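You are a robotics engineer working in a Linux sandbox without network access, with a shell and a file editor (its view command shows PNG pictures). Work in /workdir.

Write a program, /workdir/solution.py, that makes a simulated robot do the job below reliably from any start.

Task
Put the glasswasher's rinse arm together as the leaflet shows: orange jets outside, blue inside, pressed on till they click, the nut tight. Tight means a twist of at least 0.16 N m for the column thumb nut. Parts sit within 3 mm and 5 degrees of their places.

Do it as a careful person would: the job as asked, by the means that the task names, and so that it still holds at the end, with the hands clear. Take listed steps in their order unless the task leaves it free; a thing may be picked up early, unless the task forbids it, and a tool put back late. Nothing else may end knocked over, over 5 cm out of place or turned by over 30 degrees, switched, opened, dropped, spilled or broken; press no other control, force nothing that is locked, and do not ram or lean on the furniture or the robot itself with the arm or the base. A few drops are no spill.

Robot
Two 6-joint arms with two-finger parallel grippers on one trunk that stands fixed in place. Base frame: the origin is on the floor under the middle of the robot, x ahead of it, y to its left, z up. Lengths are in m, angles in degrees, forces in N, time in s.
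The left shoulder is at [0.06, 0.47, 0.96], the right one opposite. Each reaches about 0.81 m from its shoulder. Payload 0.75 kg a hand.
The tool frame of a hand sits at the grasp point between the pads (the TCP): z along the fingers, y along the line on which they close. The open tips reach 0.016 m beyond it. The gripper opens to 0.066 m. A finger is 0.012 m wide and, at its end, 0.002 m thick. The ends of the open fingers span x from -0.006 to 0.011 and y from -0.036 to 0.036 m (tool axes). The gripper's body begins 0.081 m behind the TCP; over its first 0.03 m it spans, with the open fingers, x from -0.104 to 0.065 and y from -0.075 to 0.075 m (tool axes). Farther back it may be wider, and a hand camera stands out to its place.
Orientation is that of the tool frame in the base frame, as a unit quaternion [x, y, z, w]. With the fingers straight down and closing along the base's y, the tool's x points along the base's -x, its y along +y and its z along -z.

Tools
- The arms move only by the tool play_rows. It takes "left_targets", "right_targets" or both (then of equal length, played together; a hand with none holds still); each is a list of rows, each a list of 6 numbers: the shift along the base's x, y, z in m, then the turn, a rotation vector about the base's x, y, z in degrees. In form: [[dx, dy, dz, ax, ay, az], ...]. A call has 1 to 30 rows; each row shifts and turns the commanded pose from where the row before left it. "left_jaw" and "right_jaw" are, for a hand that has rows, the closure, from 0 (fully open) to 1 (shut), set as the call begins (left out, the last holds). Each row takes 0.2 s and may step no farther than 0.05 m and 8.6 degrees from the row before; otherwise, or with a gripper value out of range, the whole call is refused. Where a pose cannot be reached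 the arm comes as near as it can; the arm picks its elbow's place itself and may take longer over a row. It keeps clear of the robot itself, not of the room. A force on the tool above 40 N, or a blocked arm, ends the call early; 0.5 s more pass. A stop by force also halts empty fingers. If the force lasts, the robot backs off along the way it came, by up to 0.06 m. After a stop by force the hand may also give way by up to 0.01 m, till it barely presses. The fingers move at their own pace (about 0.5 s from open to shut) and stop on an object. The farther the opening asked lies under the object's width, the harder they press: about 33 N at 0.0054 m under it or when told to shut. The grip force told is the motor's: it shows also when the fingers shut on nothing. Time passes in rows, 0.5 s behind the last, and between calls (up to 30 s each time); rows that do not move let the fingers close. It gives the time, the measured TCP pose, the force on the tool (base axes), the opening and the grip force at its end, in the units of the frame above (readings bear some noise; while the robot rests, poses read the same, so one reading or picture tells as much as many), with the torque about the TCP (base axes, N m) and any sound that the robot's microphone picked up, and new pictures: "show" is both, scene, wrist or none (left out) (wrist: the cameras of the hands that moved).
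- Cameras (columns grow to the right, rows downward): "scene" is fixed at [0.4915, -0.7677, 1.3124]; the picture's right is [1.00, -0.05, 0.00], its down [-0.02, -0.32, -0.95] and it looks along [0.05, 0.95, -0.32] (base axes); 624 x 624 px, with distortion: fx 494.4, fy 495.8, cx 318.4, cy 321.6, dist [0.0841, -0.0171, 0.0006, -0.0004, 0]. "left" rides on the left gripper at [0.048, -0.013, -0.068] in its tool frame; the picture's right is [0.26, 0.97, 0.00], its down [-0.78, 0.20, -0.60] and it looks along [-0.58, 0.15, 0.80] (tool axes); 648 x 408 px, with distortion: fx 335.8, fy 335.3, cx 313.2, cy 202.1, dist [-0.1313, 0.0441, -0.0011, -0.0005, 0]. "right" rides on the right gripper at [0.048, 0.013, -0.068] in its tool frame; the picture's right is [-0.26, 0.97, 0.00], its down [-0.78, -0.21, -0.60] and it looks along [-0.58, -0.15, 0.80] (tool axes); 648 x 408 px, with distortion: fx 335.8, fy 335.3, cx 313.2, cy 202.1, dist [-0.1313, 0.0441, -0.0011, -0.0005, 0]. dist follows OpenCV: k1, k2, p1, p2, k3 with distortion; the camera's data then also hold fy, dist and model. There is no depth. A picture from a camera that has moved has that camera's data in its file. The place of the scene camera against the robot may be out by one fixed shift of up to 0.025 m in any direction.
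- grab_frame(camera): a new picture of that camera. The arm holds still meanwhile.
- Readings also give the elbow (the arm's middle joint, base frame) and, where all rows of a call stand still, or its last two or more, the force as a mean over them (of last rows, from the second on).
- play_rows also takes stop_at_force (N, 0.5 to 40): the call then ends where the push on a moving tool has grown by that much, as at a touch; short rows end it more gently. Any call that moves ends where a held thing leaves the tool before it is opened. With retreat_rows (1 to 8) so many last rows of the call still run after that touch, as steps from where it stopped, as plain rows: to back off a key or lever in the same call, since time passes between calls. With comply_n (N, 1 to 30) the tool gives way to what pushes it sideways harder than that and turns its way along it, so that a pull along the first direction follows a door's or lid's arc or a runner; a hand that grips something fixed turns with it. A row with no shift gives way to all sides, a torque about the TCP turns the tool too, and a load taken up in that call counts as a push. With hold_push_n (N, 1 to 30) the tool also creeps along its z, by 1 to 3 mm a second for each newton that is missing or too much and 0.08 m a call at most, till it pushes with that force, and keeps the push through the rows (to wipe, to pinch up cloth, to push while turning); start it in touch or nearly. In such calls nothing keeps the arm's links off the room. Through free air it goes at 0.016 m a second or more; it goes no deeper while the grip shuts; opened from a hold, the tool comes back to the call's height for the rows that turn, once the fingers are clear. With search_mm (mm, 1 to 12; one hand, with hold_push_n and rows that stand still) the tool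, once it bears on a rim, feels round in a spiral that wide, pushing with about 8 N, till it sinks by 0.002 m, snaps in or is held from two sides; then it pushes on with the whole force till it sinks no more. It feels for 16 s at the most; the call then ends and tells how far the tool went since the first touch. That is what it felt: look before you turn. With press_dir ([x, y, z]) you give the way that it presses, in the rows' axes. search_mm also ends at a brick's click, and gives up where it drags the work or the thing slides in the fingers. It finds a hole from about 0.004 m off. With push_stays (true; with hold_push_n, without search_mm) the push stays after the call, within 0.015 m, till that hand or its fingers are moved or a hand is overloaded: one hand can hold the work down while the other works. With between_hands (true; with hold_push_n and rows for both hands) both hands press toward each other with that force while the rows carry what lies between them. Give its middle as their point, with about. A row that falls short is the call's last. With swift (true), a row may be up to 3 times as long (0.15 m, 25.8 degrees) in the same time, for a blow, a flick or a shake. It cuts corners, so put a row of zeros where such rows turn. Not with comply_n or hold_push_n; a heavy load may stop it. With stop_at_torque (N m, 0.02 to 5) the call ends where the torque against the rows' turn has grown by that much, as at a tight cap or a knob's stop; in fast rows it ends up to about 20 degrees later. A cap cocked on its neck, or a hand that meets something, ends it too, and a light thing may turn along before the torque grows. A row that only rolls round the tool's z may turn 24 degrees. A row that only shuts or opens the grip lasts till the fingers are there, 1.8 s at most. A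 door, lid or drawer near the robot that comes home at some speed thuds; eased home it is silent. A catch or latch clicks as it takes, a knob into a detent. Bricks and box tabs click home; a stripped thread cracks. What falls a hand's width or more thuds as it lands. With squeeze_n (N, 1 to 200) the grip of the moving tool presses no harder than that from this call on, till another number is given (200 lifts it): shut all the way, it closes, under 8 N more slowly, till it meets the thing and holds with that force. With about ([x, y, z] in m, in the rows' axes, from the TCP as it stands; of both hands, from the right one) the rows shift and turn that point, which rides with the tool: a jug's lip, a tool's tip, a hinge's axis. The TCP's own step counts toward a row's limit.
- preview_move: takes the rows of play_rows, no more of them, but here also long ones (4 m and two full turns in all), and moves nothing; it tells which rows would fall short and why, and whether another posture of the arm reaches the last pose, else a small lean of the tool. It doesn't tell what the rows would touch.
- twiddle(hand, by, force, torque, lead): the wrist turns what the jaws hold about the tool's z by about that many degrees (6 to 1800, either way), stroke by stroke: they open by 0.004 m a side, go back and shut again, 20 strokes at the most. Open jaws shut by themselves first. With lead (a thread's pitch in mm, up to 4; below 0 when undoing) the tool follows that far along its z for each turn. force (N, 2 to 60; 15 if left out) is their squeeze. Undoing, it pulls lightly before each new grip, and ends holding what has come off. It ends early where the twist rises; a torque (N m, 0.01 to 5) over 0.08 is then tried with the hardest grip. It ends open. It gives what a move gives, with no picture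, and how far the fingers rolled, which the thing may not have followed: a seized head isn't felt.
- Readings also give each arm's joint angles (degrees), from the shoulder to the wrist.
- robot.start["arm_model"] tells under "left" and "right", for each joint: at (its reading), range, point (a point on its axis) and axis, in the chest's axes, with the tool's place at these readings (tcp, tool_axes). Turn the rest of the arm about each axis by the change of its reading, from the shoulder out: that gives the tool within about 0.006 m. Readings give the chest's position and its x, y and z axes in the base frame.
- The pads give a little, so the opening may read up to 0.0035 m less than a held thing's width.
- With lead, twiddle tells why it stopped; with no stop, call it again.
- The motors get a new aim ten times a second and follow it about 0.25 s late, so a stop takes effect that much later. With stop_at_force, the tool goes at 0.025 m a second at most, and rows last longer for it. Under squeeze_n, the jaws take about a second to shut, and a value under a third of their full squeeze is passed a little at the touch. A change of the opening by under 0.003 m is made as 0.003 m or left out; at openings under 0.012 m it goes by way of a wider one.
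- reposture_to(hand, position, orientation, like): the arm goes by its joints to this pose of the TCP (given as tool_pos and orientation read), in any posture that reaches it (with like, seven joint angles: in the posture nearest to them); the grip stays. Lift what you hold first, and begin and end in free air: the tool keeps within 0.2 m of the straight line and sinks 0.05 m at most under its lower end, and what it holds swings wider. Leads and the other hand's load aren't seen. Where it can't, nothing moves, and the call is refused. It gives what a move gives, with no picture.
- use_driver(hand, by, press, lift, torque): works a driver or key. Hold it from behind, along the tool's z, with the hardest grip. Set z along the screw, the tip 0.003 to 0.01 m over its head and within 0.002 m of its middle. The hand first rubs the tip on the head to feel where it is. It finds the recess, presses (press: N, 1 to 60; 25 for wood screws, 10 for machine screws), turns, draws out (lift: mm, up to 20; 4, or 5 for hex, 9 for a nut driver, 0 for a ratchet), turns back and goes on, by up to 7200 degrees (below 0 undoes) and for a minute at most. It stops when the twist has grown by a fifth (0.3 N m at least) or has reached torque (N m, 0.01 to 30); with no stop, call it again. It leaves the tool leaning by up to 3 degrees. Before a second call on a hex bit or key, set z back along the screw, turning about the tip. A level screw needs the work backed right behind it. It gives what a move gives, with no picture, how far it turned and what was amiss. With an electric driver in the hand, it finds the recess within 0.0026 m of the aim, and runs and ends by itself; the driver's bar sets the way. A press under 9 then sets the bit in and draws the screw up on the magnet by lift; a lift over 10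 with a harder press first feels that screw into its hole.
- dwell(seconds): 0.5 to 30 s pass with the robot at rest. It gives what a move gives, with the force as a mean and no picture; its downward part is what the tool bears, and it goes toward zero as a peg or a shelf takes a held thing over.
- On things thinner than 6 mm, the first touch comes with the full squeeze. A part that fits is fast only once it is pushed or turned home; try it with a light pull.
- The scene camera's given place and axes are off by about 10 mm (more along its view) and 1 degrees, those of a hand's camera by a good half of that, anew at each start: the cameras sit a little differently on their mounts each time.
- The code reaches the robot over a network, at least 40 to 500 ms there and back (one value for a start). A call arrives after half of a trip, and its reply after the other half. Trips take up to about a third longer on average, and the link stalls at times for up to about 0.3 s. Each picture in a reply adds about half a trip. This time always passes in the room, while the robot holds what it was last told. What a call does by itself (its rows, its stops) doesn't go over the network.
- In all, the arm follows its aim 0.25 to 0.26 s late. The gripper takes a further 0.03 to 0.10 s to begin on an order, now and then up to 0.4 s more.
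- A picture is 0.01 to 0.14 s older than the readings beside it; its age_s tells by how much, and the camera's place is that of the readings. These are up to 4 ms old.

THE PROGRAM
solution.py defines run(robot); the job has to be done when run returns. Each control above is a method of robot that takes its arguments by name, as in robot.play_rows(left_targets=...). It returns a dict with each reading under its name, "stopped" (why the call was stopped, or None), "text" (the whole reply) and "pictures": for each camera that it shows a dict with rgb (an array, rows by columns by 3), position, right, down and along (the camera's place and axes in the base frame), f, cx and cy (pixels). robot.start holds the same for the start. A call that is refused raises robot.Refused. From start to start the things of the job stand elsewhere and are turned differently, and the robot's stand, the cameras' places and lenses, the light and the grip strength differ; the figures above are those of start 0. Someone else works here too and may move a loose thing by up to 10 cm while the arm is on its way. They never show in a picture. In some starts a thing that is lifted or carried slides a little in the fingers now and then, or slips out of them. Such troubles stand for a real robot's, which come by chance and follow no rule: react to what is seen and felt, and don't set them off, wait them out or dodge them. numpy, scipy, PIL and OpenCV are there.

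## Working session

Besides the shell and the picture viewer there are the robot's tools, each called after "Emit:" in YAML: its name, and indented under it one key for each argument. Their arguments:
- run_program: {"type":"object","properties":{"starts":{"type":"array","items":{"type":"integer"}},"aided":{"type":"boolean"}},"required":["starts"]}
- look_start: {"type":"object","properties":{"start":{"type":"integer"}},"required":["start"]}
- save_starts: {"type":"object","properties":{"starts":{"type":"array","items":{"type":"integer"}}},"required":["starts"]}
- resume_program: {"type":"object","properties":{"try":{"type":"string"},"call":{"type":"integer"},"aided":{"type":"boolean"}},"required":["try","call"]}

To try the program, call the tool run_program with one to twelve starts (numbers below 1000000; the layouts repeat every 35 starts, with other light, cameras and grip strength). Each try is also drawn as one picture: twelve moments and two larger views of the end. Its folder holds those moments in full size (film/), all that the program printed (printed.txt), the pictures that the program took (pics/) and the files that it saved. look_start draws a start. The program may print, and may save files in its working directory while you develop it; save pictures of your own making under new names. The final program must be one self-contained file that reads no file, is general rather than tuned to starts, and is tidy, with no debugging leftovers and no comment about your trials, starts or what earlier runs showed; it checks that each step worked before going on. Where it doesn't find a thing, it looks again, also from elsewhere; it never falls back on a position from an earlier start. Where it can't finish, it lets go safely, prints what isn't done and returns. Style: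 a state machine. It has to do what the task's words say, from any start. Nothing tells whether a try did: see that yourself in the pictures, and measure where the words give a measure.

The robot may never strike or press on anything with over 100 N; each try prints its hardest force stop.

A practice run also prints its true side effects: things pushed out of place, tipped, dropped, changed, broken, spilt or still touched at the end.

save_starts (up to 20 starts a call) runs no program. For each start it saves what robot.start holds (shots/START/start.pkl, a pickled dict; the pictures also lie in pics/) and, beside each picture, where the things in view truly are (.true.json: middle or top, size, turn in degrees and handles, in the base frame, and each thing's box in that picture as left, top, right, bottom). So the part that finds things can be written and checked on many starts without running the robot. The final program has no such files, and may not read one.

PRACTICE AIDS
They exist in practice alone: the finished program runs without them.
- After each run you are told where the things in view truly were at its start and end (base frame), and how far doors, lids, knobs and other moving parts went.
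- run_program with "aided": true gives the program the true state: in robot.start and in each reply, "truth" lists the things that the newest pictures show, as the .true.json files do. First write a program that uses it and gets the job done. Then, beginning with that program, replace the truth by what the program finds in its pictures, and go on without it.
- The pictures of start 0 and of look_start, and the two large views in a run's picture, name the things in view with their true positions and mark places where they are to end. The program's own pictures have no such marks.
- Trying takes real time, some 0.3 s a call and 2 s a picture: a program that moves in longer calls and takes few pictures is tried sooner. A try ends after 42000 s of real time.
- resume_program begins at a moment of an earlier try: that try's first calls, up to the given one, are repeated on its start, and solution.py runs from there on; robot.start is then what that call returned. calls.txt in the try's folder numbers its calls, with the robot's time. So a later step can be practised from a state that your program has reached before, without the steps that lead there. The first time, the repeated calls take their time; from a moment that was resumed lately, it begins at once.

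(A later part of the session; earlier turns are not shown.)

Emit:
run_program:
  starts: [1,6,20,21,32,19,8,30,31,14]
  aided: true

```text
start 1: the program ran to its end; ended at 756 s after 447 calls; force stops 0; side effects: none; picture: runs/023_start1/film.png
truly, at the start (base frame, m): rinse column middle [0.349, 0.091, 0.96], turned -131.0 degrees; bearing ring middle [0.603, 0.208, 0.915], turned -1.0 degrees; rinse arm middle [0.548, 0.09, 0.925], turned -90.0 degrees; thrust collar middle [0.4, -0.035, 0.917], turned -90.0 degrees; rinse jet middle [0.534, -0.15, 0.92], turned 108.0 degrees; rinse jet middle [0.472, 0.225, 0.92], turned 120.0 degrees; rinse jet middle [0.402, -0.102, 0.92], turned 151.0 degrees; rinse jet middle [0.491, 0.084, 0.92], turned -111.0 degrees; column thumb nut middle [0.451, -0.058, 0.919], turned -96.0 degrees; teal t-shirt middle [0.398, 0.534, 0.932], its own corners (two of the hem, then the upper outer ends) [[0.319, 0.53, 0.901], [0.391, 0.539, 0.901], [0.447, 0.436, 0.901], [0.343, 0.611, 0.901]], the middle of its top edge [0.482, 0.512, 0.905], 20% lying open; folded teal t-shirt middle [0.385, 0.816, 0.952], turned -90.0 degrees; folded teal t-shirt middle [0.392, 0.81, 0.931], turned -89.0 degrees; folded teal t-shirt middle [0.395, 0.815, 0.91], turned -91.0 degrees; rinse parts board middle [0.47, 0.09, 0.909], turned -90.0 degrees; cupping bowl middle [0.58, 0.66, 0.931], turned -90.0 degrees; cupping bowl middle [0.58, 0.765, 0.931], turned -90.0 degrees
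truly, at the end (base frame, m): rinse column middle [0.397, 0.095, 0.96], turned -132.0 degrees; bearing ring middle [0.398, 0.095, 0.954], turned 89.0 degrees; rinse arm middle [0.398, 0.095, 0.973], turned -29.0 degrees; thrust collar middle [0.398, 0.095, 0.991], turned 51.0 degrees; rinse jet middle [0.507, 0.034, 0.988], turned -91.0 degrees; rinse jet middle [0.454, 0.063, 0.988], turned 74.0 degrees; rinse jet middle [0.341, 0.126, 0.988], turned -129.0 degrees; rinse jet middle [0.288, 0.155, 0.988], turned 117.0 degrees; column thumb nut middle [0.397, 0.095, 1.004], turned -28.0 degrees; teal t-shirt middle [0.398, 0.534, 0.932], its own corners (two of the hem, then the upper outer ends) [[0.319, 0.53, 0.901], [0.391, 0.539, 0.901], [0.447, 0.436, 0.901], [0.343, 0.611, 0.901]], the middle of its top edge [0.482, 0.512, 0.905], 20% lying open; bench brush middle [0.55, 0.47, 0.907], turned -82.0 degrees; cupping bowl middle [0.58, 0.66, 0.931], turned -90.0 degrees; folded teal t-shirt middle [0.385, 0.816, 0.952], turned -90.0 degrees; folded teal t-shirt middle [0.392, 0.81, 0.931], turned -89.0 degrees; folded teal t-shirt middle [0.395, 0.815, 0.91], turned -91.0 degrees
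truly, parts that move: grinder crank turns from 0 (shut) to 360 (open) degrees: -0 at the start, -0 to -0 on the way, -0 at the end; print key slides from 0 (shut) to 3 (open) mm: -0 at the start, -0 to -0 on the way, -0 at the end
Setback: the thumb nut is not where it was.
The rinse arm is put together.

start 6: the program ran to its end; ended at 676 s after 418 calls; force stops 0; side effects: none; picture: runs/023_start6/film.png
truly, at the start (base frame, m): rinse column middle [0.349, 0.135, 0.96], turned -114.0 degrees; bearing ring middle [0.361, 0.015, 0.918], turned 97.0 degrees; rinse arm middle [0.592, 0.133, 0.925], turned 93.0 degrees; thrust collar middle [0.536, -0.132, 0.917], turned 26.0 degrees; rinse jet middle [0.494, -0.083, 0.92], turned -144.0 degrees; rinse jet middle [0.464, 0.305, 0.92], turned 109.0 degrees; rinse jet middle [0.478, -0.001, 0.92], turned 149.0 degrees; rinse jet middle [0.436, 0.344, 0.92], turned 96.0 degrees; column thumb nut middle [0.399, -0.165, 0.91], turned -59.0 degrees; rinse parts board middle [0.47, 0.14, 0.909], turned -90.0 degrees
truly, at the end (base frame, m): rinse column middle [0.408, 0.137, 0.96], turned -114.0 degrees; rinse arm middle [0.408, 0.137, 0.973], turned 45.0 degrees; rinse jet middle [0.319, 0.05, 0.989], turned -167.0 degrees; rinse jet middle [0.454, 0.183, 0.988], turned 79.0 degrees; rinse jet middle [0.361, 0.091, 0.988], turned -146.0 degrees; rinse jet middle [0.496, 0.225, 0.988], turned 72.0 degrees; column thumb nut middle [0.408, 0.137, 1.004], turned -54.0 degrees; teal t-shirt middle [0.398, 0.584, 0.932], its own corners (two of the hem, then the upper outer ends) [[0.319, 0.579, 0.901], [0.391, 0.589, 0.901], [0.448, 0.486, 0.901], [0.343, 0.661, 0.901]], the middle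 of its top edge [0.482, 0.562, 0.905], 20% lying open; bench brush middle [0.55, 0.52, 0.907], turned -82.0 degrees; cupping bowl middle [0.58, 0.71, 0.931], turned -90.0 degrees
truly, parts that move: grinder crank turns from 0 (shut) to 360 (open) degrees: -0 at the start, -0 to -0 on the way, -0 at the end; print key slides from 0 (shut) to 3 (open) mm: -0 at the start, -0 to -0 on the way, -0 at the end; label printer cover turns from 0 (shut) to 95 (open) degrees: -0 at the start, -0 to -0 on the way, -0 at the end
The rinse arm is put together.

start 20: the program ran to its end; ended at 804 s after 464 calls; force stops 0; side effects: none; picture: runs/023_start20/film.png
truly, at the start (base frame, m): rinse column middle [0.422, 0.038, 0.96], turned -90.0 degrees; bearing ring middle [0.523, 0.261, 0.918], turned -158.0 degrees; rinse arm middle [0.585, 0.189, 0.925], turned -92.0 degrees; thrust collar middle [0.411, -0.068, 0.917], turned -41.0 degrees; rinse jet middle [0.476, -0.112, 0.92], turned 174.0 degrees; rinse jet middle [0.407, -0.143, 0.92], turned -67.0 degrees; column thumb nut middle [0.373, -0.23, 0.919], turned 85.0 degrees; folded teal t-shirt middle [0.386, 0.766, 0.952], turned -90.0 degrees; folded teal t-shirt middle [0.392, 0.76, 0.931], turned -89.0 degrees; teal t-shirt middle [0.398, 0.484, 0.932], its own corners (two of the hem, then the upper outer ends) [[0.319, 0.479, 0.901], [0.391, 0.489, 0.901], [0.448, 0.386, 0.901], [0.343, 0.561, 0.901]], the middle of its top edge [0.482, 0.462, 0.905], 20% lying open; folded teal t-shirt middle [0.395, 0.764, 0.91], turned -91.0 degrees; rinse parts board middle [0.462, 0.037, 0.909], turned -90.0 degrees; cupping bowl middle [0.58, 0.61, 0.931], turned -90.0 degrees; cupping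 bowl middle [0.58, 0.715, 0.931], turned -90.0 degrees; bench brush middle [0.55, 0.42, 0.907], turned -82.0 degrees
truly, at the end (base frame, m): rinse column middle [0.394, 0.075, 0.96], turned -98.0 degrees; rinse arm middle [0.394, 0.075, 0.973], turned -85.0 degrees; rinse jet middle [0.4, 0.01, 0.988], turned 166.0 degrees; rinse jet middle [0.388, 0.14, 0.988], turned -173.0 degrees; rinse jet middle [0.405, -0.05, 0.988], turned 21.0 degrees; column thumb nut middle [0.394, 0.075, 1.004], turned -158.0 degrees; teal t-shirt middle [0.398, 0.484, 0.932], its own corners (two of the hem, then the upper outer ends) [[0.319, 0.479, 0.901], [0.391, 0.489, 0.901], [0.448, 0.386, 0.901], [0.343, 0.561, 0.901]], the middle of its top edge [0.482, 0.462, 0.905], 20% lying open; bench brush middle [0.55, 0.42, 0.907], turned -82.0 degrees; folded teal t-shirt middle [0.386, 0.766, 0.952], turned -90.0 degrees; folded teal t-shirt middle [0.392, 0.76, 0.931], turned -89.0 degrees; cupping bowl middle [0.58, 0.61, 0.931], turned -90.0 degrees; folded teal t-shirt middle [0.395, 0.764, 0.91], turned -91.0 degrees; cupping bowl middle [0.58, 0.715, 0.931], turned -90.0 degrees
truly, parts that move: grinder crank turns from 0 (shut) to 360 (open) degrees: -0 at the start, -0 to -0 on the way, -0 at the end; print key slides from 0 (shut) to 3 (open) mm: -0 at the start, -0 to -0 on the way, -0 at the end; label printer cover turns from 0 (shut) to 95 (open) degrees: -0 at the start, -0 to -0 on the way, -0 at the end
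Setback: the white ring is not where it was.
Setback: the rinse arm caught on the stud.
Setback: the red collar caught on the stud.
Setback: the thumb nut is not where it was.
The rinse arm is put together.

start 21: the program ran to its end; ended at 743 s after 387 calls; force stops 4, the hardest at 40 N; side effects: none; picture: runs/023_start21/film.png
truly, at the start (base frame, m): rinse column middle [0.345, 0.198, 0.96], turned 83.0 degrees; bearing ring middle [0.485, 0.068, 0.918], turned -162.0 degrees; rinse arm middle [0.548, 0.19, 0.925], turned -90.0 degrees; thrust collar middle [0.496, 0.169, 0.917], turned 31.0 degrees; rinse jet middle [0.453, -0.15, 0.908], turned 20.0 degrees; rinse jet middle [0.436, 0.349, 0.92], turned -178.0 degrees; rinse jet middle [0.393, -0.138, 0.908], turned 90.0 degrees; rinse jet middle [0.325, 0.456, 0.91], turned 149.0 degrees; column thumb nut middle [0.411, -0.004, 0.919], turned -37.0 degrees; rinse parts board middle [0.47, 0.19, 0.909], turned -90.0 degrees
truly, at the end (base frame, m): rinse column middle [0.402, 0.193, 0.96], turned 81.0 degrees; rinse arm middle [0.402, 0.193, 0.973], turned -127.0 degrees; thrust collar middle [0.498, 0.168, 0.917], turned 32.0 degrees; rinse jet middle [0.453, -0.15, 0.908], turned 20.0 degrees; rinse jet middle [0.364, 0.141, 0.988], turned -141.0 degrees; rinse jet middle [0.441, 0.245, 0.988], turned 156.0 degrees; rinse jet middle [0.325, 0.456, 0.91], turned 149.0 degrees; column thumb nut middle [0.413, -0.005, 0.919], turned -37.0 degrees; teal t-shirt middle [0.398, 0.634, 0.932], its own corners (two of the hem, then the upper outer ends) [[0.319, 0.629, 0.901], [0.391, 0.639, 0.901], [0.448, 0.536, 0.901], [0.343, 0.711, 0.901]], the middle of its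 top edge [0.482, 0.612, 0.905], 20% lying open; bench brush middle [0.55, 0.57, 0.907], turned -82.0 degrees; rinse parts board middle [0.472, 0.189, 0.909], turned -90.0 degrees; sample pouch middle [0.62, -0.63, 0.906]; cup of grounds middle [0.67, 0.38, 0.933], turned -90.0 degrees
truly, parts that move: print key slides from 0 (shut) to 3 (open) mm: -0 at the start, -0 to -0 on the way, -0 at the end
Setback: the left hand's move ended early (stopped in row 2 (right hand): the force on the tool passed its limit at 40 N (the readings are from after the stop); the commanded pose is now the measured one).
Setback: the blue jet has not clicked.
Setback: the left hand's move ended early (stopped in row 3 (right hand): the force on the tool passed its limit at 40 N (the readings are from after the stop); the commanded pose is now the measured one).
Setback: the blue jet has not clicked.
Setback: the left hand's move ended early (stopped in row 3 (right hand): the force on the tool passed its limit at 40 N (the readings are from after the stop); the commanded pose is now the measured one).
Setback: the blue jet has not clicked.
Setback: the blue jet has not clicked.
Setback: the left hand's move ended early (stopped in row 3 (right hand): the force on the tool passed its limit at 40 N (the readings are from after the stop); the commanded pose is now the measured one).
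Not done: blue jet, blue jet, orange jet, orange jet, red collar, thumb nut.

start 32: the program ran to its end; ended at 747 s after 376 calls; force stops 0; side effects: none; picture: runs/023_start32/film.png
truly, at the start (base frame, m): rinse column middle [0.325, 0.13, 0.958], turned -152.0 degrees; bearing ring middle [0.334, 0.336, 0.914], turned -102.0 degrees; rinse arm middle [0.532, 0.241, 0.925], turned -93.0 degrees; thrust collar middle [0.458, 0.144, 0.917], turned 124.0 degrees; rinse jet middle [0.357, -0.141, 0.92], turned 138.0 degrees; rinse jet middle [0.468, 0.262, 0.92], turned 165.0 degrees; rinse jet middle [0.434, -0.137, 0.92], turned 91.0 degrees; rinse jet middle [0.449, 0.384, 0.92], turned 156.0 degrees; column thumb nut middle [0.41, -0.046, 0.919], turned 99.0 degrees; rinse parts board middle [0.47, 0.14, 0.909], turned -90.0 degrees
truly, at the end (base frame, m): rinse column middle [0.397, 0.086, 0.96], turned -152.0 degrees; rinse arm middle [0.397, 0.085, 0.973], turned -64.0 degrees; rinse jet middle [0.369, 0.143, 0.988], turned 57.0 degrees; rinse jet middle [0.426, 0.027, 0.988], turned -93.0 degrees; rinse jet middle [0.453, -0.027, 0.988], turned 128.0 degrees; column thumb nut middle [0.397, 0.086, 1.004], turned 56.0 degrees; teal t-shirt middle [0.398, 0.584, 0.932], its own corners (two of the hem, then the upper outer ends) [[0.319, 0.579, 0.901], [0.391, 0.589, 0.901], [0.448, 0.486, 0.901], [0.343, 0.661, 0.901]], the middle of its top edge [0.482, 0.562, 0.905], 20% lying open; bench brush middle [0.55, 0.52, 0.907], turned -82.0 degrees; cupping bowl middle [0.58, 0.71, 0.931], turned -90.0 degrees
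truly, parts that move: grinder crank turns from 0 (shut) to 360 (open) degrees: -0 at the start, -0 to -0 on the way, -0 at the end; print key slides from 0 (shut) to 3 (open) mm: -0 at the start, -0 to -0 on the way, -0 at the end; label printer cover turns from 0 (shut) to 95 (open) degrees: -0 at the start, -0 to -0 on the way, -0 at the end
Setback: the thumb nut is not where it was.
The rinse arm is put together.

start 19: the program ran to its end; ended at 928 s after 424 calls; force stops 0; side effects: none; picture: runs/023_start19/film.png
truly, at the start (base frame, m): rinse column middle [0.408, 0.143, 0.96], turned 123.0 degrees; bearing ring middle [0.473, 0.365, 0.918], turned -63.0 degrees; rinse arm middle [0.579, 0.138, 0.925], turned -100.0 degrees; thrust collar middle [0.4, 0.015, 0.917], turned -90.0 degrees; rinse jet middle [0.515, -0.181, 0.91], turned -100.0 degrees; rinse jet middle [0.409, 0.315, 0.92], turned -175.0 degrees; rinse jet middle [0.483, 0.0, 0.92], turned -168.0 degrees; rinse jet middle [0.43, 0.4, 0.92], turned -16.0 degrees; column thumb nut middle [0.349, -0.067, 0.919], turned 110.0 degrees; rinse parts board middle [0.47, 0.14, 0.909], turned -90.0 degrees
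truly, at the end (base frame, m): rinse column middle [0.406, 0.144, 0.96], turned 123.0 degrees; rinse arm middle [0.406, 0.144, 0.973], turned -136.0 degrees; thrust collar middle [0.407, 0.144, 0.991], turned 2.0 degrees; rinse jet middle [0.317, 0.057, 0.988], turned -3.0 degrees; rinse jet middle [0.36, 0.099, 0.988], turned -166.0 degrees; rinse jet middle [0.453, 0.19, 0.988], turned 28.0 degrees; rinse jet middle [0.496, 0.231, 0.988], turned -177.0 degrees; column thumb nut middle [0.406, 0.144, 1.004], turned -170.0 degrees; teal t-shirt middle [0.398, 0.584, 0.932], its own corners (two of the hem, then the upper outer ends) [[0.319, 0.579, 0.901], [0.391, 0.589, 0.901], [0.448, 0.486, 0.901], [0.343, 0.661, 0.901]], the middle of its top edge [0.482, 0.562, 0.905], 20% lying open; bench brush middle [0.55, 0.52, 0.907], turned -82.0 degrees; cupping bowl middle [0.58, 0.71, 0.931], turned -90.0 degrees
truly, parts that move: grinder crank turns from 0 (shut) to 360 (open) degrees: -0 at the start, -0 to -0 on the way, -0 at the end; print key slides from 0 (shut) to 3 (open) mm: -0 at the start, -0 to -0 on the way, -0 at the end
Setback: the orange jet does not line up with its seat.
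Setback: the orange jet does not line up with its seat.
Setback: the orange jet does not line up with its seat.
The rinse arm is put together.

start 8: the program ran to its end; ended at 773 s after 411 calls; force stops 0; side effects: none; picture: runs/023_start8/film.png
truly, at the start (base frame, m): rinse column middle [0.363, 0.046, 0.96], turned -35.0 degrees; bearing ring middle [0.35, -0.086, 0.918], turned 49.0 degrees; rinse arm middle [0.608, -0.118, 0.924], turned -130.0 degrees; thrust collar middle [0.585, 0.041, 0.917], turned 88.0 degrees; rinse jet middle [0.456, -0.11, 0.92], turned -122.0 degrees; rinse jet middle [0.445, 0.225, 0.92], turned 158.0 degrees; rinse jet middle [0.359, -0.27, 0.908], turned 71.0 degrees; rinse jet middle [0.445, 0.282, 0.92], turned 128.0 degrees; column thumb nut middle [0.405, -0.222, 0.919], turned 93.0 degrees; teal t-shirt middle [0.398, 0.484, 0.932], its own corners (two of the hem, then the upper outer ends) [[0.319, 0.479, 0.901], [0.391, 0.489, 0.901], [0.448, 0.386, 0.901], [0.343, 0.561, 0.901]], the middle of its top edge [0.482, 0.462, 0.905], 20% lying open; bench brush middle [0.55, 0.42, 0.907], turned -82.0 degrees; folded teal t-shirt middle [0.386, 0.766, 0.952], turned -90.0 degrees; rinse parts board middle [0.47, 0.04, 0.909], turned -90.0 degrees; folded teal t-shirt middle [0.392, 0.76, 0.931], turned -89.0 degrees; cupping bowl middle [0.58, 0.61, 0.931], turned -90.0 degrees; folded teal t-shirt middle [0.395, 0.764, 0.91], turned -91.0 degrees
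truly, at the end (base frame, m): rinse column middle [0.388, 0.063, 0.96], turned -39.0 degrees; rinse arm middle [0.388, 0.063, 0.973], turned -135.0 degrees; rinse jet middle [0.477, 0.151, 0.988], turned 42.0 degrees; rinse jet middle [0.342, 0.017, 0.988], turned 115.0 degrees; rinse jet middle [0.434, 0.109, 0.988], turned -89.0 degrees; rinse jet middle [0.3, -0.025, 0.988], turned 122.0 degrees; column thumb nut middle [0.388, 0.063, 1.004], turned -152.0 degrees; teal t-shirt middle [0.398, 0.484, 0.932], its own corners (two of the hem, then the upper outer ends) [[0.319, 0.479, 0.901], [0.391, 0.489, 0.901], [0.448, 0.386, 0.901], [0.343, 0.561, 0.901]], the middle of its top edge [0.482, 0.462, 0.905], 20% lying open; bench brush middle [0.55, 0.42, 0.907], turned -82.0 degrees; folded teal t-shirt middle [0.386, 0.766, 0.952], turned -90.0 degrees; folded teal t-shirt middle [0.392, 0.76, 0.931], turned -89.0 degrees; cupping bowl middle [0.58, 0.61, 0.931], turned -90.0 degrees; folded teal t-shirt middle [0.395, 0.764, 0.91], turned -91.0 degrees; cupping bowl middle [0.58, 0.715, 0.931], turned -90.0 degrees
truly, parts that move: grinder crank turns from 0 (shut) to 360 (open) degrees: -0 at the start, -0 to -0 on the way, -0 at the end; print key slides from 0 (shut) to 3 (open) mm: -0 at the start, -0 to -0 on the way, -0 at the end
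Setback: the thumb nut is not where it was.
The rinse arm is put together.

start 30: the program ran to its end; ended at 685 s after 407 calls; force stops 0; side effects: none; picture: runs/023_start30/film.png
truly, at the start (base frame, m): rinse column middle [0.415, 0.117, 0.96], turned -64.0 degrees; bearing ring middle [0.4, 0.265, 0.918], turned -90.0 degrees; rinse arm middle [0.548, 0.14, 0.925], turned -90.0 degrees; thrust collar middle [0.606, 0.023, 0.912], turned -103.0 degrees; rinse jet middle [0.52, -0.097, 0.92], turned 141.0 degrees; rinse jet middle [0.485, 0.298, 0.92], turned 133.0 degrees; rinse jet middle [0.392, -0.148, 0.92], turned -123.0 degrees; rinse jet middle [0.366, 0.358, 0.92], turned -69.0 degrees; column thumb nut middle [0.453, -0.178, 0.907], turned -21.0 degrees; rinse parts board middle [0.47, 0.14, 0.909], turned -90.0 degrees
truly, at the end (base frame, m): rinse column middle [0.414, 0.118, 0.96], turned -64.0 degrees; rinse arm middle [0.414, 0.117, 0.973], turned -153.0 degrees; rinse jet middle [0.302, 0.061, 0.988], turned -152.0 degrees; rinse jet middle [0.472, 0.147, 0.988], turned 74.0 degrees; rinse jet middle [0.356, 0.088, 0.988], turned 135.0 degrees; rinse jet middle [0.526, 0.174, 0.988], turned 67.0 degrees; column thumb nut middle [0.414, 0.118, 1.004], turned -22.0 degrees; teal t-shirt middle [0.398, 0.584, 0.932], its own corners (two of the hem, then the upper outer ends) [[0.319, 0.58, 0.901], [0.391, 0.589, 0.901], [0.447, 0.486, 0.901], [0.343, 0.661, 0.901]], the middle of its top edge [0.482, 0.562, 0.905], 20% lying open; bench brush middle [0.55, 0.52, 0.907], turned -82.0 degrees; rinse parts board middle [0.47, 0.14, 0.909], turned -90.0 degrees
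truly, parts that move: grinder crank turns from 0 (shut) to 360 (open) degrees: -0 at the start, -0 to -0 on the way, -0 at the end; print key slides from 0 (shut) to 3 (open) mm: -0 at the start, -0 to -0 on the way, -0 at the end
The rinse arm is put together.

start 31: the program ran to its end; ended at 713 s after 418 calls; force stops 0; side effects: none; picture: runs/023_start31/film.png
truly, at the start (base frame, m): rinse column middle [0.38, 0.15, 0.96], turned 180.0 degrees; bearing ring middle [0.337, 0.352, 0.915], turned 52.0 degrees; rinse arm middle [0.548, 0.14, 0.925], turned -90.0 degrees; thrust collar middle [0.608, 0.082, 0.911], turned -61.0 degrees; rinse jet middle [0.449, -0.195, 0.908], turned 64.0 degrees; rinse jet middle [0.483, 0.296, 0.92], turned -154.0 degrees; rinse jet middle [0.505, -0.169, 0.908], turned -36.0 degrees; rinse jet middle [0.591, 0.256, 0.92], turned -96.0 degrees; column thumb nut middle [0.518, -0.109, 0.919], turned -122.0 degrees; teal t-shirt middle [0.398, 0.584, 0.932], its own corners (two of the hem, then the upper outer ends) [[0.319, 0.579, 0.901], [0.391, 0.589, 0.901], [0.448, 0.486, 0.901], [0.343, 0.661, 0.901]], the middle of its top edge [0.482, 0.562, 0.905], 20% lying open; folded teal t-shirt middle [0.386, 0.866, 0.952], turned -90.0 degrees; folded teal t-shirt middle [0.392, 0.86, 0.931], turned -89.0 degrees; folded teal t-shirt middle [0.395, 0.864, 0.91], turned -91.0 degrees; cupping bowl middle [0.58, 0.71, 0.931], turned -90.0 degrees; bench brush middle [0.55, 0.52, 0.907], turned -82.0 degrees; cupping bowl middle [0.58, 0.815, 0.931], turned -90.0 degrees
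truly, at the end (base frame, m): rinse column middle [0.409, 0.152, 0.96], turned -179.0 degrees; rinse arm middle [0.41, 0.152, 0.973], turned -85.0 degrees; thrust collar middle [0.41, 0.152, 0.991], turned 13.0 degrees; rinse jet middle [0.4, 0.277, 0.988], turned 33.0 degrees; rinse jet middle [0.415, 0.087, 0.988], turned -165.0 degrees; rinse jet middle [0.405, 0.217, 0.988], turned 32.0 degrees; rinse jet middle [0.42, 0.027, 0.988], turned -118.0 degrees; column thumb nut middle [0.409, 0.152, 1.004], turned -26.0 degrees; teal t-shirt middle [0.398, 0.584, 0.932], its own corners (two of the hem, then the upper outer ends) [[0.319, 0.579, 0.901], [0.391, 0.589, 0.901], [0.448, 0.486, 0.901], [0.343, 0.661, 0.901]], the middle of its top edge [0.482, 0.562, 0.905], 20% lying open; bench brush middle [0.55, 0.52, 0.907], turned -82.0 degrees; cupping bowl middle [0.58, 0.71, 0.931], turned -90.0 degrees
truly, parts that move: grinder crank turns from 0 (shut) to 360 (open) degrees: -0 at the start, -0 to -0 on the way, -0 at the end; print key slides from 0 (shut) to 3 (open) mm: -0 at the start, -0 to -0 on the way, -0 at the end
The rinse arm is put together.

start 14: the program ran to its end; ended at 791 s after 445 calls; force stops 0; side effects: none; picture: runs/023_start14/film.png
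truly, at the start (base frame, m): rinse column middle [0.372, 0.18, 0.96], turned 76.0 degrees; rinse arm middle [0.588, -0.004, 0.925], turned -102.0 degrees; rinse jet middle [0.444, -0.141, 0.908], turned -12.0 degrees; rinse jet middle [0.486, 0.263, 0.92], turned 7.0 degrees; rinse jet middle [0.419, -0.084, 0.92], turned -164.0 degrees; column thumb nut middle [0.493, 0.028, 0.919], turned -52.0 degrees; teal t-shirt middle [0.398, 0.634, 0.932], its own corners (two of the hem, then the upper outer ends) [[0.319, 0.629, 0.901], [0.391, 0.639, 0.901], [0.448, 0.536, 0.901], [0.343, 0.711, 0.901]], the middle of its top edge [0.482, 0.612, 0.905], 20% lying open; folded teal t-shirt middle [0.386, 0.916, 0.952], turned -90.0 degrees; folded teal t-shirt middle [0.392, 0.91, 0.931], turned -89.0 degrees; folded teal t-shirt middle [0.395, 0.914, 0.91], turned -91.0 degrees; bench brush middle [0.55, 0.57, 0.907], turned -82.0 degrees; cupping bowl middle [0.58, 0.76, 0.931], turned -90.0 degrees; rinse parts board middle [0.488, 0.181, 0.909], turned -89.0 degrees; cupping bowl middle [0.58, 0.865, 0.931], turned -90.0 degrees
truly, at the end (base frame, m): rinse column middle [0.422, 0.18, 0.96], turned 74.0 degrees; rinse arm middle [0.422, 0.18, 0.973], turned -103.0 degrees; rinse jet middle [0.437, 0.243, 0.988], turned -177.0 degrees; rinse jet middle [0.407, 0.116, 0.988], turned -120.0 degrees; rinse jet middle [0.451, 0.301, 0.988], turned -156.0 degrees; column thumb nut middle [0.422, 0.18, 1.004], turned 76.0 degrees; teal t-shirt middle [0.398, 0.634, 0.932], its own corners (two of the hem, then the upper outer ends) [[0.319, 0.629, 0.901], [0.391, 0.639, 0.901], [0.448, 0.536, 0.901], [0.343, 0.711, 0.901]], the middle of its top edge [0.482, 0.612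, 0.905], 20% lying open; bench brush middle [0.55, 0.57, 0.907], turned -82.0 degrees; rinse parts board middle [0.49, 0.181, 0.909], turned -89.0 degrees; sample pouch middle [0.62, -0.63, 0.906]; cup of grounds middle [0.67, 0.38, 0.933], turned -90.0 degrees
truly, parts that move: grinder crank turns from 0 (shut) to 360 (open) degrees: -0 at the start, -0 to -0 on the way, -0 at the end; print key slides from 0 (shut) to 3 (open) mm: -0 at the start, -0 to -0 on the way, -0 at the end; label printer cover turns from 0 (shut) to 95 (open) degrees: -0 at the start, -0 to -0 on the way, -0 at the end
The rinse arm is put together.
```

```bash
cd /workdir && cat dev/lg.sh; for s in 1 6 20 21 32 19 8 30 31 14; do echo "== $s: snaps $(grep -c "heard" runs/023_start$s/log.txt) $(grep -o "heard[^ ]* *[^ ]*" runs/023_start$s/log.txt | sort | uniq -c | tr '\n' ' ')"; done; head -c 1500 runs/023_start6/log.txt; cat dev/trace.py
```

```text
#!/bin/bash
# lg.sh RUN from to : condensed log
cut -c1-190 runs/$1/log.txt | awk -v a=${2:-0} -v b=${3:-99999} '/^  [0-9]+ [0-9]+s /{n=$1} n>=a && n<=b' | grep -v -E "^  [0-9]+ [0-9]+s [lr] (travel|park|set_jaws|release|take_command|recover|settle|glide|relax|survey) .* w[0-9.]+ *$" | awk '{ if ($4=="roll") printf "%s:%s ", $(NF-2), $NF; else print }'
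== 1: snaps 0 
== 6: snaps 0 
== 20: snaps 0 
== 21: snaps 0 
== 32: snaps 0 
== 19: snaps 0 
== 8: snaps 0 
== 30: snaps 0 
== 31: snaps 0 
== 14: snaps 0 
== survey  t=0 cpu=0
  1 1s l take_command r0 [266.7 112.6 1130.0] F[-4 7 -6] w66.1   
  2 2s r take_command r0 [266.3 -112.8 1130.0] F[-1 -1 -1] w66.1   
  3 4s l survey    r12 [379.8 419.1 1071.0] F[10 -1 4] w66.1   
  3 4s r survey    r12 [300.0 39.3 1066.1] F[-10 -16 -7] w66.1   
  4 7s l survey    r8 [460.6 340.4 1067.1] F[-11 2 -5] w66.1   
  4 7s r survey    r8 [422.5 -39.4 1063.9] F[12 15 4] w66.1   
  5 9s l survey    r8 [460.0 218.9 1069.6] F[-9 6 -4] w66.1   
  5 9s r survey    r8 [421.5 -200.6 1099.5] F[14 10 6] w66.1   
  6 13s l survey    r16 [519.8 281.6 1099.2] F[-16 8 -9] w66.1   
  6 13s r survey    r16 [459.8 -159.0 1070.2] F[-6 -7 -3] w66.1   
  7 15s l survey    r7 [382.1 320.5 1099.6] F[14 -4 4] w66.1   
  7 15s r survey    r7 [340.7 -140.0 1069.0] F[13 14 5] w66.1   
  8 18s l survey    r15 [459.6 279.7 1100.7] F[-10 7 -5] w66.1   
  8 18s r survey    r15 [358.8 -259.4 1070.9] F[9 10 4] w66.1   
  9 21s l survey    r9 [378.5 80.3 1068.5] F[-7 9 -4] w66.1   
  9 21s r survey    r9 [520.9 -321.6 1068.6] F[-10 -4 -4] w66.1   
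  10 24s l survey    r11 [380.4 140.5 1070.4] F[-14 12 -10] w66.1   
  10 24s r survey    r11 [357.4 -300.5 1069.7] F[12 5 5] w66.1   
calib (1.0650213677169194, 1148) [-1.0 0.3 -0.4 -0.6 -4.6 -0.6 -0.1 0.8 -0.4 2.8 0.9 -14.6 0.1 -0.0 -0.5] [-1.1 -0.2 0.5 -0.1 -0.6 -1.3 0.1 -0.8 0.3 3.8 2.9 -0.7 -0.8 -0.2 -0.1]
     find rinse arm True [604.1 121.3 911.4] t0.0 h92 s0.80 c0.91   TRUE [592 133 925] y93 t0
     find column True [360.6 12

# ================================================================== development tracing (never in the final file)
import os, sys, time, pickle, traceback
_LOG = None
_CPU = time.process_time()
def f1(v, n=1): return '[' + ' '.join(f'{x:.{n}f}' for x in np.ravel(v)) + ']'
def log(*a):
    global _LOG
    if _LOG is None: _LOG = open(os.environ.get('TRACELOG', 'log.txt'), 'w')
    print(*a, file=_LOG, flush=True)
NAMES = {COLUMN: 'col', ARM: 'arm', RING: 'ring', COLLAR: 'collar', JET: 'jet', NUT: 'nut'}
TRUE = {COLUMN: 'rinse column', ARM: 'rinse arm', RING: 'bearing ring', COLLAR: 'thrust collar', JET: 'rinse jet', NUT: 'column thumb nut'}
class Rec:
    def __init__(s, robot):
        s.r = robot; s.start = robot.start; s.Refused = robot.Refused; s.n = 0; s.job = None
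        s.f = None if getattr(robot, 'replaying', None) is True else open('log.pkl', 'wb'); s._w('start', {}, robot.start, 0)
    def _w(s, name, kw, r, dt):
        if s.f is None: return
        r = dict(r)
        if r.get('pictures'): r['pictures'] = {c: {**p, 'rgb': None} for c, p in r['pictures'].items()}
        pickle.dump((name, kw, r, dt), s.f); s.f.flush()
    def __getattr__(s, name):
        def f(**kw):
            t = time.time()
            try: r = getattr(s.r, name)(**kw)
            except s.Refused as e:
                log('REFUSED', name, e); s._w(name, kw, {'refused': str(e)}, 0); raise
            s.n += 1; s._w(name, kw, r, time.time() - t); return r
        return f
JOB = None
def overlay(view, items, S=400):
    uvs = [seen_edges(sh, T, view, [o for o in items if o[1] is not T])[1] for sh, T in items]
    a = uvs[0] if len(uvs[0]) else view.project(items[0][1][:3, 3])[None]
    c = (a.min(0) + a.max(0)) / 2; h = max(45, np.ptp(a, axis=0).max() * 0.62); k = S / (2 * h)
    im = cv2.warpAffine(view.rgb[:, :, ::-1], np.array([[k, 0, -(c[0] - h) * k], [0, k, -(c[1] - h) * k]]), (S, S), flags=cv2.INTER_CUBIC)
    for uv, col in zip(uvs, [(255, 0, 255), (0, 255, 255)] * 9):
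        for p in (uv - c + h) * k: cv2.circle(im, (int(round(p[0] * 4)), int(round(p[1] * 4))), 6, col, -1, 16, 2)
    return im
def shot(view, items, tag):
    os.makedirs('fit', exist_ok=True); im = overlay(view, items); t = f'{JOB.rig.robot.n} {tag}'
    cv2.putText(im, t, (4, 16), 0, 0.5, (0, 0, 0), 3); cv2.putText(im, t, (4, 16), 0, 0.5, (255, 255, 255), 1)
    cv2.imwrite(f'fit/{JOB.rig.robot.n:03d}_{tag.split()[0]}.jpg', im)
def pstr(T): return f1(T[:3, 3] * 1000) + f' t{tilt_of(T) / DEG:.1f}'
def truth(shape, near=None):
    ts = [t for t in JOB.rig.reply.get('truth') or [] if t['name'] == TRUE[shape]]
    if not ts: return ''
    t = min(ts, key=lambda t: np.linalg.norm(np.subtract(t['centre'], near if near is not None else 0)))
    return f"  TRUE {f1(np.array(t['centre']) * 1000, 0)} y{t['yaw']:.0f} t{t['tilt']}"
def hook(owner, name):
    def deco(after):
        get = (lambda: owner[name]) if isinstance(owner, dict) else (lambda: getattr(owner, name)); old = get()
        @functools.wraps(old)
        def new(*a, **k):
            r = old(*a, **k)
            try: after(r, *a, **k)
            except Exception: log('TRACE ERROR', traceback.format_exc())
            return r
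        owner.__setitem__(name, new) if isinstance(owner, dict) else setattr(owner, name, new)
    return deco
G = globals(); LASTFIT = []; FITS = []
@hook(Fit, '__init__')
def _(r, self, *a, **k): LASTFIT[:] = [self]; FITS[:] = FITS[-5:] + [self]
@hook(Rig, 'call')
def _(r, self, control, **k):
    who = [f.f_code.co_name for f in (sys._getframe(i) for i in range(2, 8))]; who = [w for w in who if w not in ('play', 'follow', 'new', 'send', 'send_both', 'take_route')]
    for h in self.hands.values():
        if h.side + '_targets' in k or k.get('hand') == h.side:
            log(f"  {self.robot.n} {r['clock']:.0f}s {h.side[0]} {who[0]:9s} r{len(k.get(h.side + '_targets', []))} {f1(h.pose[:3, 3] * 1000)} F{f1(h.force, 0)} w{h.opening * 1000:.1f}" + (f' q6 {h.q[5] / DEG:.0f} tau {h.torques[5]:.3f}' if who[0] == 'roll' else ''),
                r.get('stopped') or '', r.get('heard') or '', 'OUT OF REACH' * ('out of reach' in r['text']))
@hook(G, 'calibrate')
def _(r, hands, views): log('calib', r, *[f1(h.errors * np.r_[[57.3] * 6, [1000] * 6, [57.3] * 3]) for h in hands])
@hook(G, 'convincing')
def _(r, part, fit):
    if fit is not None: part.lastfit = fit
@hook(G, 'find_again')
def _(r, part, views, scene):
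    f = getattr(part, 'lastfit', None); part.lastfit = None
    log('     find', part.name, r, *([pstr(f.pose), f'h{heading(f.pose[:3, 0 if part.shape is ARM else 2]) / DEG:.0f} s{f.score:.2f} c{colour_share(part, f.pose, f.views):.2f}', truth(part.shape, f.pose[:3, 3])] if f else []))
    if f and len(views) < 8: shot(f.views[0], [(part.shape, f.pose)], f'find {f.score:.2f}')
@hook(G, 'fit_from_near')
def _(f, part, view, scene):
    log('     near', pstr(f.pose), 'd', f1(step_between(part.pose, f.pose) * np.r_[[1000] * 3, [57.3] * 3]), f's{f.score:.2f} n{f.count}', truth(part.shape, f.pose[:3, 3])); shot(view, [(part.shape, f.pose)], f'near {f.score:.2f}')
@hook(G, 'fit_in_hand')
def _(f, load, view):
    log('     held', f1(load.hold[:3, 3] * 1000), f'p{pitch_of(load.hold) / DEG:.1f} ay{load.hold[1, 2] * 57.3:.1f} taken', f1(load.taken[:3, 3] * 1000), f'p{pitch_of(load.taken) / DEG:.1f} s{f.score:.2f} n{f.count}', pstr(f.pose), truth(load.part.shape, f.pose[:3, 3])); shot(view, [(load.part.shape, f.pose)], f'held {f.score:.2f}')
@hook(G, 'fit_assembly')
def _(r, view, scene, radius=0):
    fs = [f for f in FITS if f.views[0] is view and f.shape not in NAMES][-3:]; f = max(fs, key=lambda f: f.score * f.count ** 0.3); FITS.clear()
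    log('     assembly', r, pstr(f.pose), f1(scene.column.pose[:3, 3] * 1000), f'y{heading(f.pose[:3, 0]) / DEG:.1f}', *[f's{g.score:.2f} n{g.count}' for g in fs], truth(COLUMN), truth(ARM) * scene.arm.mounted); shot(view, [(f.shape, f.pose)] + scene.things(*scene.stack()), f'asm {f.score:.2f}')
HOLES = []
@hook(G, 'black_hole')
def _(r, view, point, hidden): HOLES.append('-' if r is None else f1(r - view.project(point)))
@hook(G, 'sight_spigot')
def _(r, view, scene, x):
    log('     spigot', x, *HOLES, r is not None and f1(r * 1000) + ' d' + f1((r - scene.seat_of(JET, x)[:3, 3]) * 1000)); HOLES.clear()
@hook(Mover, 'stir')
def _(r, self, hand, tool, radius): log('     stirred', radius * 1000, f1((hand.pose - tool)[:3, 3] * 1000))
@hook(G, 'seen_in_place')
def _(r, part, view, scene):
    f = LASTFIT[0]; log('     inplace', part.name, r, 'd', f1((f.pose - part.pose)[:3, 3] * 1000), f's{f.score:.2f} n{f.count} c{colour_share(part, f.pose, [view]):.2f}', truth(part.shape, f.pose[:3, 3])); shot(view, [(part.shape, f.pose)], f'place{NAMES[part.shape]}{part.spigot or ""} {f.score:.2f}')
def cstr(c): return 'none' if c is None else f"{c.hand.side} cost {c.cost:.1f} hold p{pitch_of(c.hold) / DEG:.0f} at {f1((c.tool @ c.hold)[:3, 3] * 1000, 0)} yaw {heading(-c.tool[:3, 0]) / DEG:.0f} pitch {math.asin(-c.tool[2, 0]) / DEG:.0f} open {c.opening * 1000:.0f} q{f1(c.hand.joints_for(c.tool) / DEG, 0)} seat {c.seat and (c.seat.spigot or 'col')}"
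@hook(Planner, 'pick')
def _(c, self, pose, roughly=False):
    if not roughly: log('     PICK', cstr(c))
@hook(Planner, 'place')
def _(c, self, *a, **k): log('     PLACE', cstr(c))
@hook(G, 'plan_pair')
def _(r, *a):
    if sys._getframe(2).f_code.co_name == 'press_home': log('     PAIR', r and [cstr(c) for c in r.values()])
@hook(G, 'plan_slide')
def _(r, hands, obstacles, pose, shift): log('     SLIDE', f1(shift * 1000, 0), cstr(r))
@hook(Mover, 'drag')
def _(r, self, hand, tool, force): log('     dragged', f1((hand.pose - tool)[:3, 3] * 1000))
@hook(Mover, 'settle')
def _(r, self, hand, tool, tolerance, point=(0, 0, 0), slack=0, tries=4): log('     settled', f1((carry(hand.pose, point) - carry(tool, point)) * 1000))
@hook(Mover, 'lower')
def _(r, self, hand, tool, heights, point, stirs=()): log('     lowered', f1((carry(hand.pose, point) - carry(tool, point)) * 1000), 'of', f1(np.array(heights) * 1000))
def run(robot):
    global JOB
    job = JOB = Job(Rec(robot)); state = job.survey; marks = []
    for _ in range(MOST_STEPS):
        if state is None: break
        name = getattr(state, 'func', state).__name__
        log(f"== {name} {job.part.name if job.part else ''} t={job.rig.reply['clock']:.0f} cpu={time.process_time() - _CPU:.0f}")
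        try: state = state()
        except Setback as setback:
            log('!! SETBACK', setback); state = functools.partial(job.recover, setback)
        except Exception:
            log('!! CRASH', traceback.format_exc()); raise
        if job.rig.reply['clock'] > 1300: log('!! TOO LONG'); break
        if os.path.exists('/workdir/STOP'): log('!! STOP FILE'); break
    import resource
    log('END', [p.name for p in job.scene.parts if not p.done] if job.scene else None, f"t={job.rig.reply['clock']:.0f} cpu={time.process_time() - _CPU:.0f} rss={resource.getrusage(0).ru_maxrss // 1000}")
```

View /workdir/runs/023_start6/film.png

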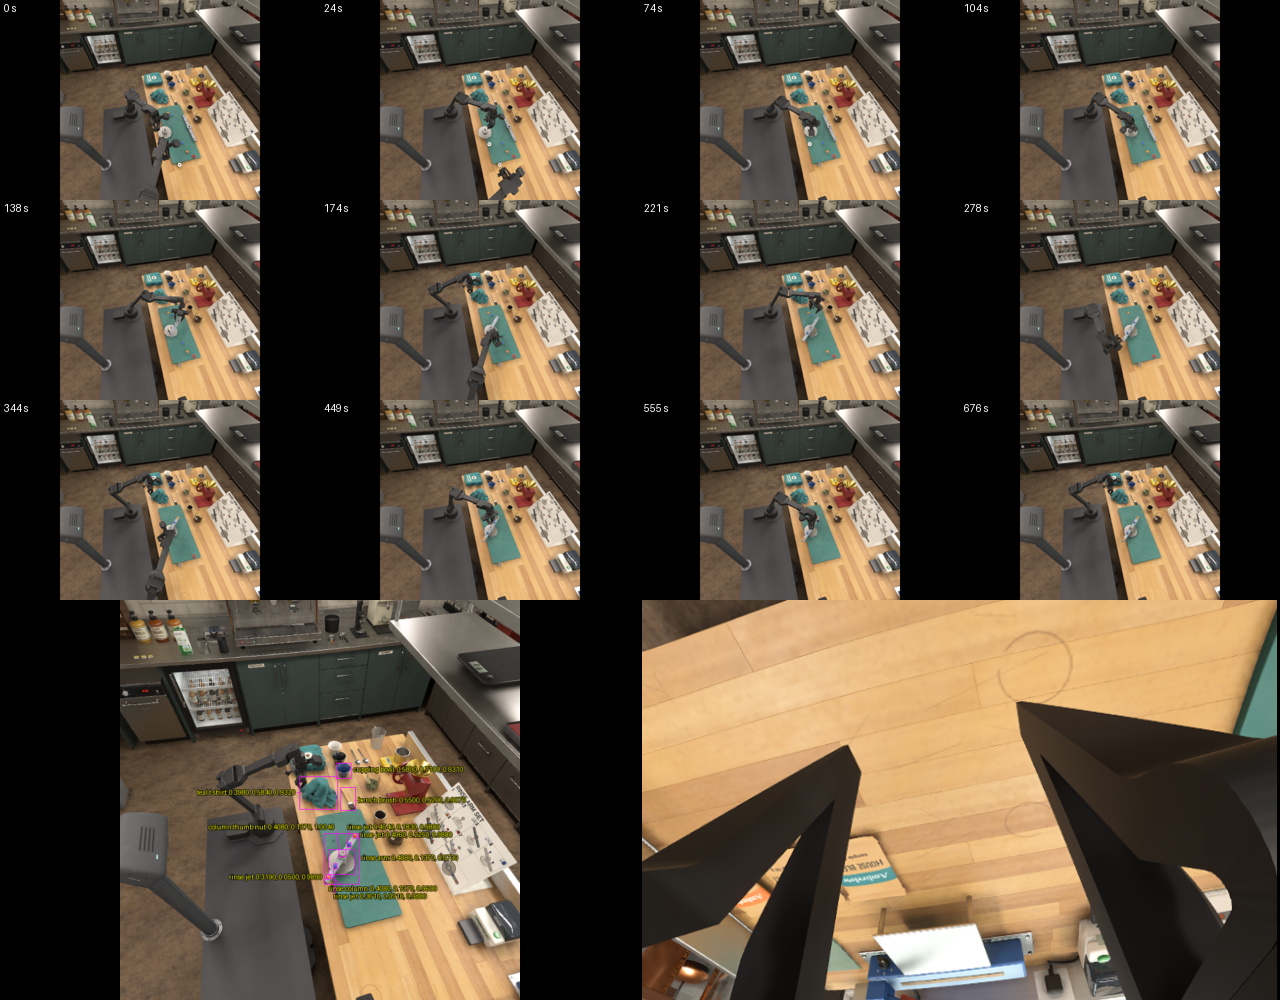

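```bash
cd /workdir && for s in 1 6 20 21 32 19 8 30 31 14; do echo "== $s: $(grep -E 'snap|click' runs/023_start$s/log.txt | grep -v SETBACK | awk '{print $1,$3,$4,$9,$10,$11,$NF}' | tr '\n' '|') pairs: $(grep -c PAIR runs/023_start$s/log.txt)"; done; grep -E "press |PAIR|== (set_jet|press_home)|lowered|inplace .*jet" runs/023_start6/log.txt | cut -c1-200 | head -90
```

```text
== 1: 106 r press F[0 4 18] snap|132 l press F[19 -11 16] snap|239 l press F[1 -3 25] snap|239 r press F[10 14 26] snap| pairs: 1
== 6: 103 r press F[1 5 22] snap|129 l press F[2 -1 19] snap|183 l press F[7 -0 20] snap|213 l press F[-13 6 21] snap|213 r press F[6 10 23] snap| pairs: 1
== 20: 137 r press F[-2 -2 15] snap|181 l press F[7 -7 20] snap|236 l press F[-8 6 17] snap|266 l press F[6 -5 24] snap|266 r press F[10 11 22] snap| pairs: 1
== 21: 93 l glide F[1 -4 11] snap|120 l press F[1 -1 13] snap| pairs: 8
== 32: 82 l press F[1 0 19] snap|104 r press F[0 1 19] snap|130 l press F[-2 4 17] snap|176 l press F[3 -2 17] snap| pairs: 0
== 19: 84 l press F[1 -4 20] snap|113 l press F[5 -2 22] snap|205 r press F[2 7 20] snap|249 l press F[3 -2 16] snap| pairs: 0
== 8: 109 l press F[1 0 14] snap|136 r press F[11 13 22] snap|197 l press F[4 -1 14] snap|227 l press F[7 -5 22] snap|227 r press F[-1 -4 21] snap| pairs: 1
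== 30: 72 l press F[-3 1 17] snap|100 r press F[-4 -5 19] snap|128 r press F[0 7 20] snap|186 l press F[10 -6 22] snap|186 r press F[2 6 17] snap| pairs: 1
== 31: 86 l press F[-1 1 17] snap|131 l press F[7 -3 17] snap|171 l press F[-1 -1 13] snap|220 r press F[1 3 21] snap| pairs: 0
== 14: 114 r press F[-0 -3 22] snap|152 l press F[-0 -1 15] snap|183 r press F[-1 0 14] snap|247 l press F[1 -2 22] snap|247 r press F[-2 -2 15] snap| pairs: 1
     lowered [0.3 -0.7 0.0] of [52.7 44.7 36.7 28.7 20.7 12.7 4.7 -1.0]
     lowered [-0.6 0.4 22.6] of [41.2 33.2 25.2 17.2 9.2 -1.0]
== set_jet blue jet t=190 cpu=40
     lowered [-1.0 1.9 -1.2] of [5.8 1.8 -2.2 -6.2]
  102 206s r press     r3 [363.9 81.2 990.5] F[-1 -4 16] w14.6   
  103 207s r press     r3 [363.3 81.4 989.2] F[1 5 22] w14.6  snap 
  104 208s r press     r2 [362.7 81.2 989.8] F[-4 -16 -1] w14.6   
  105 209s r press     r2 [362.7 81.2 989.9] F[0 0 -0] w14.6   
     inplace blue jet True d [-0.1 0.1 0.3] s0.76 n62 c0.95   TRUE [362 92 988] y-147 t0
== set_jet blue jet t=233 cpu=41
     lowered [0.3 -0.2 -0.9] of [5.8 1.8 -2.2 -6.2]
  129 248s l press     r3 [473.5 183.0 990.4] F[2 -1 19] w14.6  snap 
  130 249s l press     r2 [473.6 182.9 990.5] F[2 -2 5] w14.6   
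  131 250s l press     r2 [473.6 182.9 990.4] F[2 -1 3] w14.6   
     inplace blue jet True d [-0.1 0.0 -0.2] s0.84 n61 c0.95   TRUE [455 183 988] y79 t0
== set_jet orange jet t=272 cpu=43
     lowered [0.4 -0.4 -3.5] of [5.8 1.8 -2.2 -6.2 -10.2]
  157 288s l press     r3 [315.9 36.3 987.0] F[-1 2 15] w14.6   
  158 289s l press     r3 [310.8 34.5 981.1] F[-1 -1 16] w14.6   
  159 290s l press     r2 [317.1 36.4 989.2] F[-2 8 3] w14.6   
  160 291s l press     r2 [317.1 36.3 989.7] F[1 -1 -0] w14.6   
     inplace orange jet True d [-0.0 0.0 1.2] s0.81 n61 c0.82   TRUE [320 50 989] y-168 t0
== set_jet orange jet t=311 cpu=44
     lowered [1.6 -0.7 -4.9] of [5.8 1.8 -2.2 -6.2 -10.2]
  183 328s l press     r3 [518.4 225.1 984.4] F[7 -0 20] w14.6  snap 
  184 329s l press     r2 [518.8 223.7 985.9] F[-8 1 7] w14.6   
  185 330s l press     r2 [518.9 223.5 986.1] F[-3 2 3] w14.6   
     inplace orange jet True d [0.1 0.1 0.0] s0.84 n62 c0.69   TRUE [498 224 988] y77 t0
     inplace orange jet True d [0.1 -0.0 0.4] s0.88 n61 c0.83   TRUE [317 52 989] y-166 t0
== press_home orange jet t=335 cpu=45
     PAIR ['right cost 1.2 hold p23 at [327 45 988] yaw 103 pitch 22 open 32 q[58 36 51 16 78 -45] seat None', 'left cost 0.3 hold p-7 at [511 213 988] yaw 88 pitch -8 open 32 q[-26 31 57 -6 94 -114] 
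  210 367s l press     r3 [511.5 221.3 994.9] F[10 -4 21] w14.8   
  210 367s r press     r3 [329.1 43.5 1002.7] F[1 3 13] w15.1   
  211 368s l press     r3 [511.4 221.5 995.1] F[0 -1 20] w14.8   
  211 368s r press     r3 [329.3 43.4 1002.4] F[4 6 17] w15.1   
  212 369s l press     r3 [510.9 221.6 994.6] F[4 -3 26] w14.8   
  212 369s r press     r3 [329.5 42.9 1000.9] F[6 11 23] w15.1   
  213 370s l press     r3 [510.8 222.1 992.6] F[-13 6 21] w14.6  snap 
  213 370s r press     r3 [330.2 41.6 996.2] F[6 10 23] w15.1  snap 
  214 371s l press     r2 [510.7 221.8 991.2] F[-0 1 1] w14.6  pop 
  214 371s r press     r2 [330.2 41.3 1000.8] F[-6 -9 -5] w15.1  pop 
  215 372s l press     r2 [510.5 221.9 991.2] F[8 -3 4] w14.6   
  215 372s r press     r2 [330.5 41.3 1001.3] F[-6 -8 -3] w15.1   
     inplace orange jet True d [0.0 0.1 0.5] s0.89 n62 c0.77   TRUE [320 48 989] y-166 t0
     inplace orange jet True d [-0.1 0.0 -0.3] s0.89 n61 c0.86   TRUE [495 226 988] y73 t0
     lowered [0.9 -0.9 -0.7] of [3.0 -1.5]
     lowered [-0.3 0.7 -0.2] of [14.9 6.9 -1.0]
     lowered [1.3 -0.2 -0.2] of [3.0 -1.5]
     lowered [0.2 -1.2 3.7] of [2.0 -2.0 -5.0]
     lowered [-0.1 -0.9 0.0] of [2.0 -2.0 -5.0]
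     inplace blue jet True d [-0.1 -0.1 -0.2] s0.82 n60 c0.95   TRUE [454 183 988] y79 t0
     inplace blue jet True d [0.1 -0.1 -0.1] s0.88 n62 c0.94   TRUE [361 91 988] y-146 t0
     inplace orange jet True d [-0.2 -0.2 0.1] s0.90 n64 c0.65   TRUE [319 50 989] y-167 t0
     inplace orange jet True d [-0.0 -0.0 0.1] s0.85 n37 c0.81   TRUE [496 225 988] y72 t0
```

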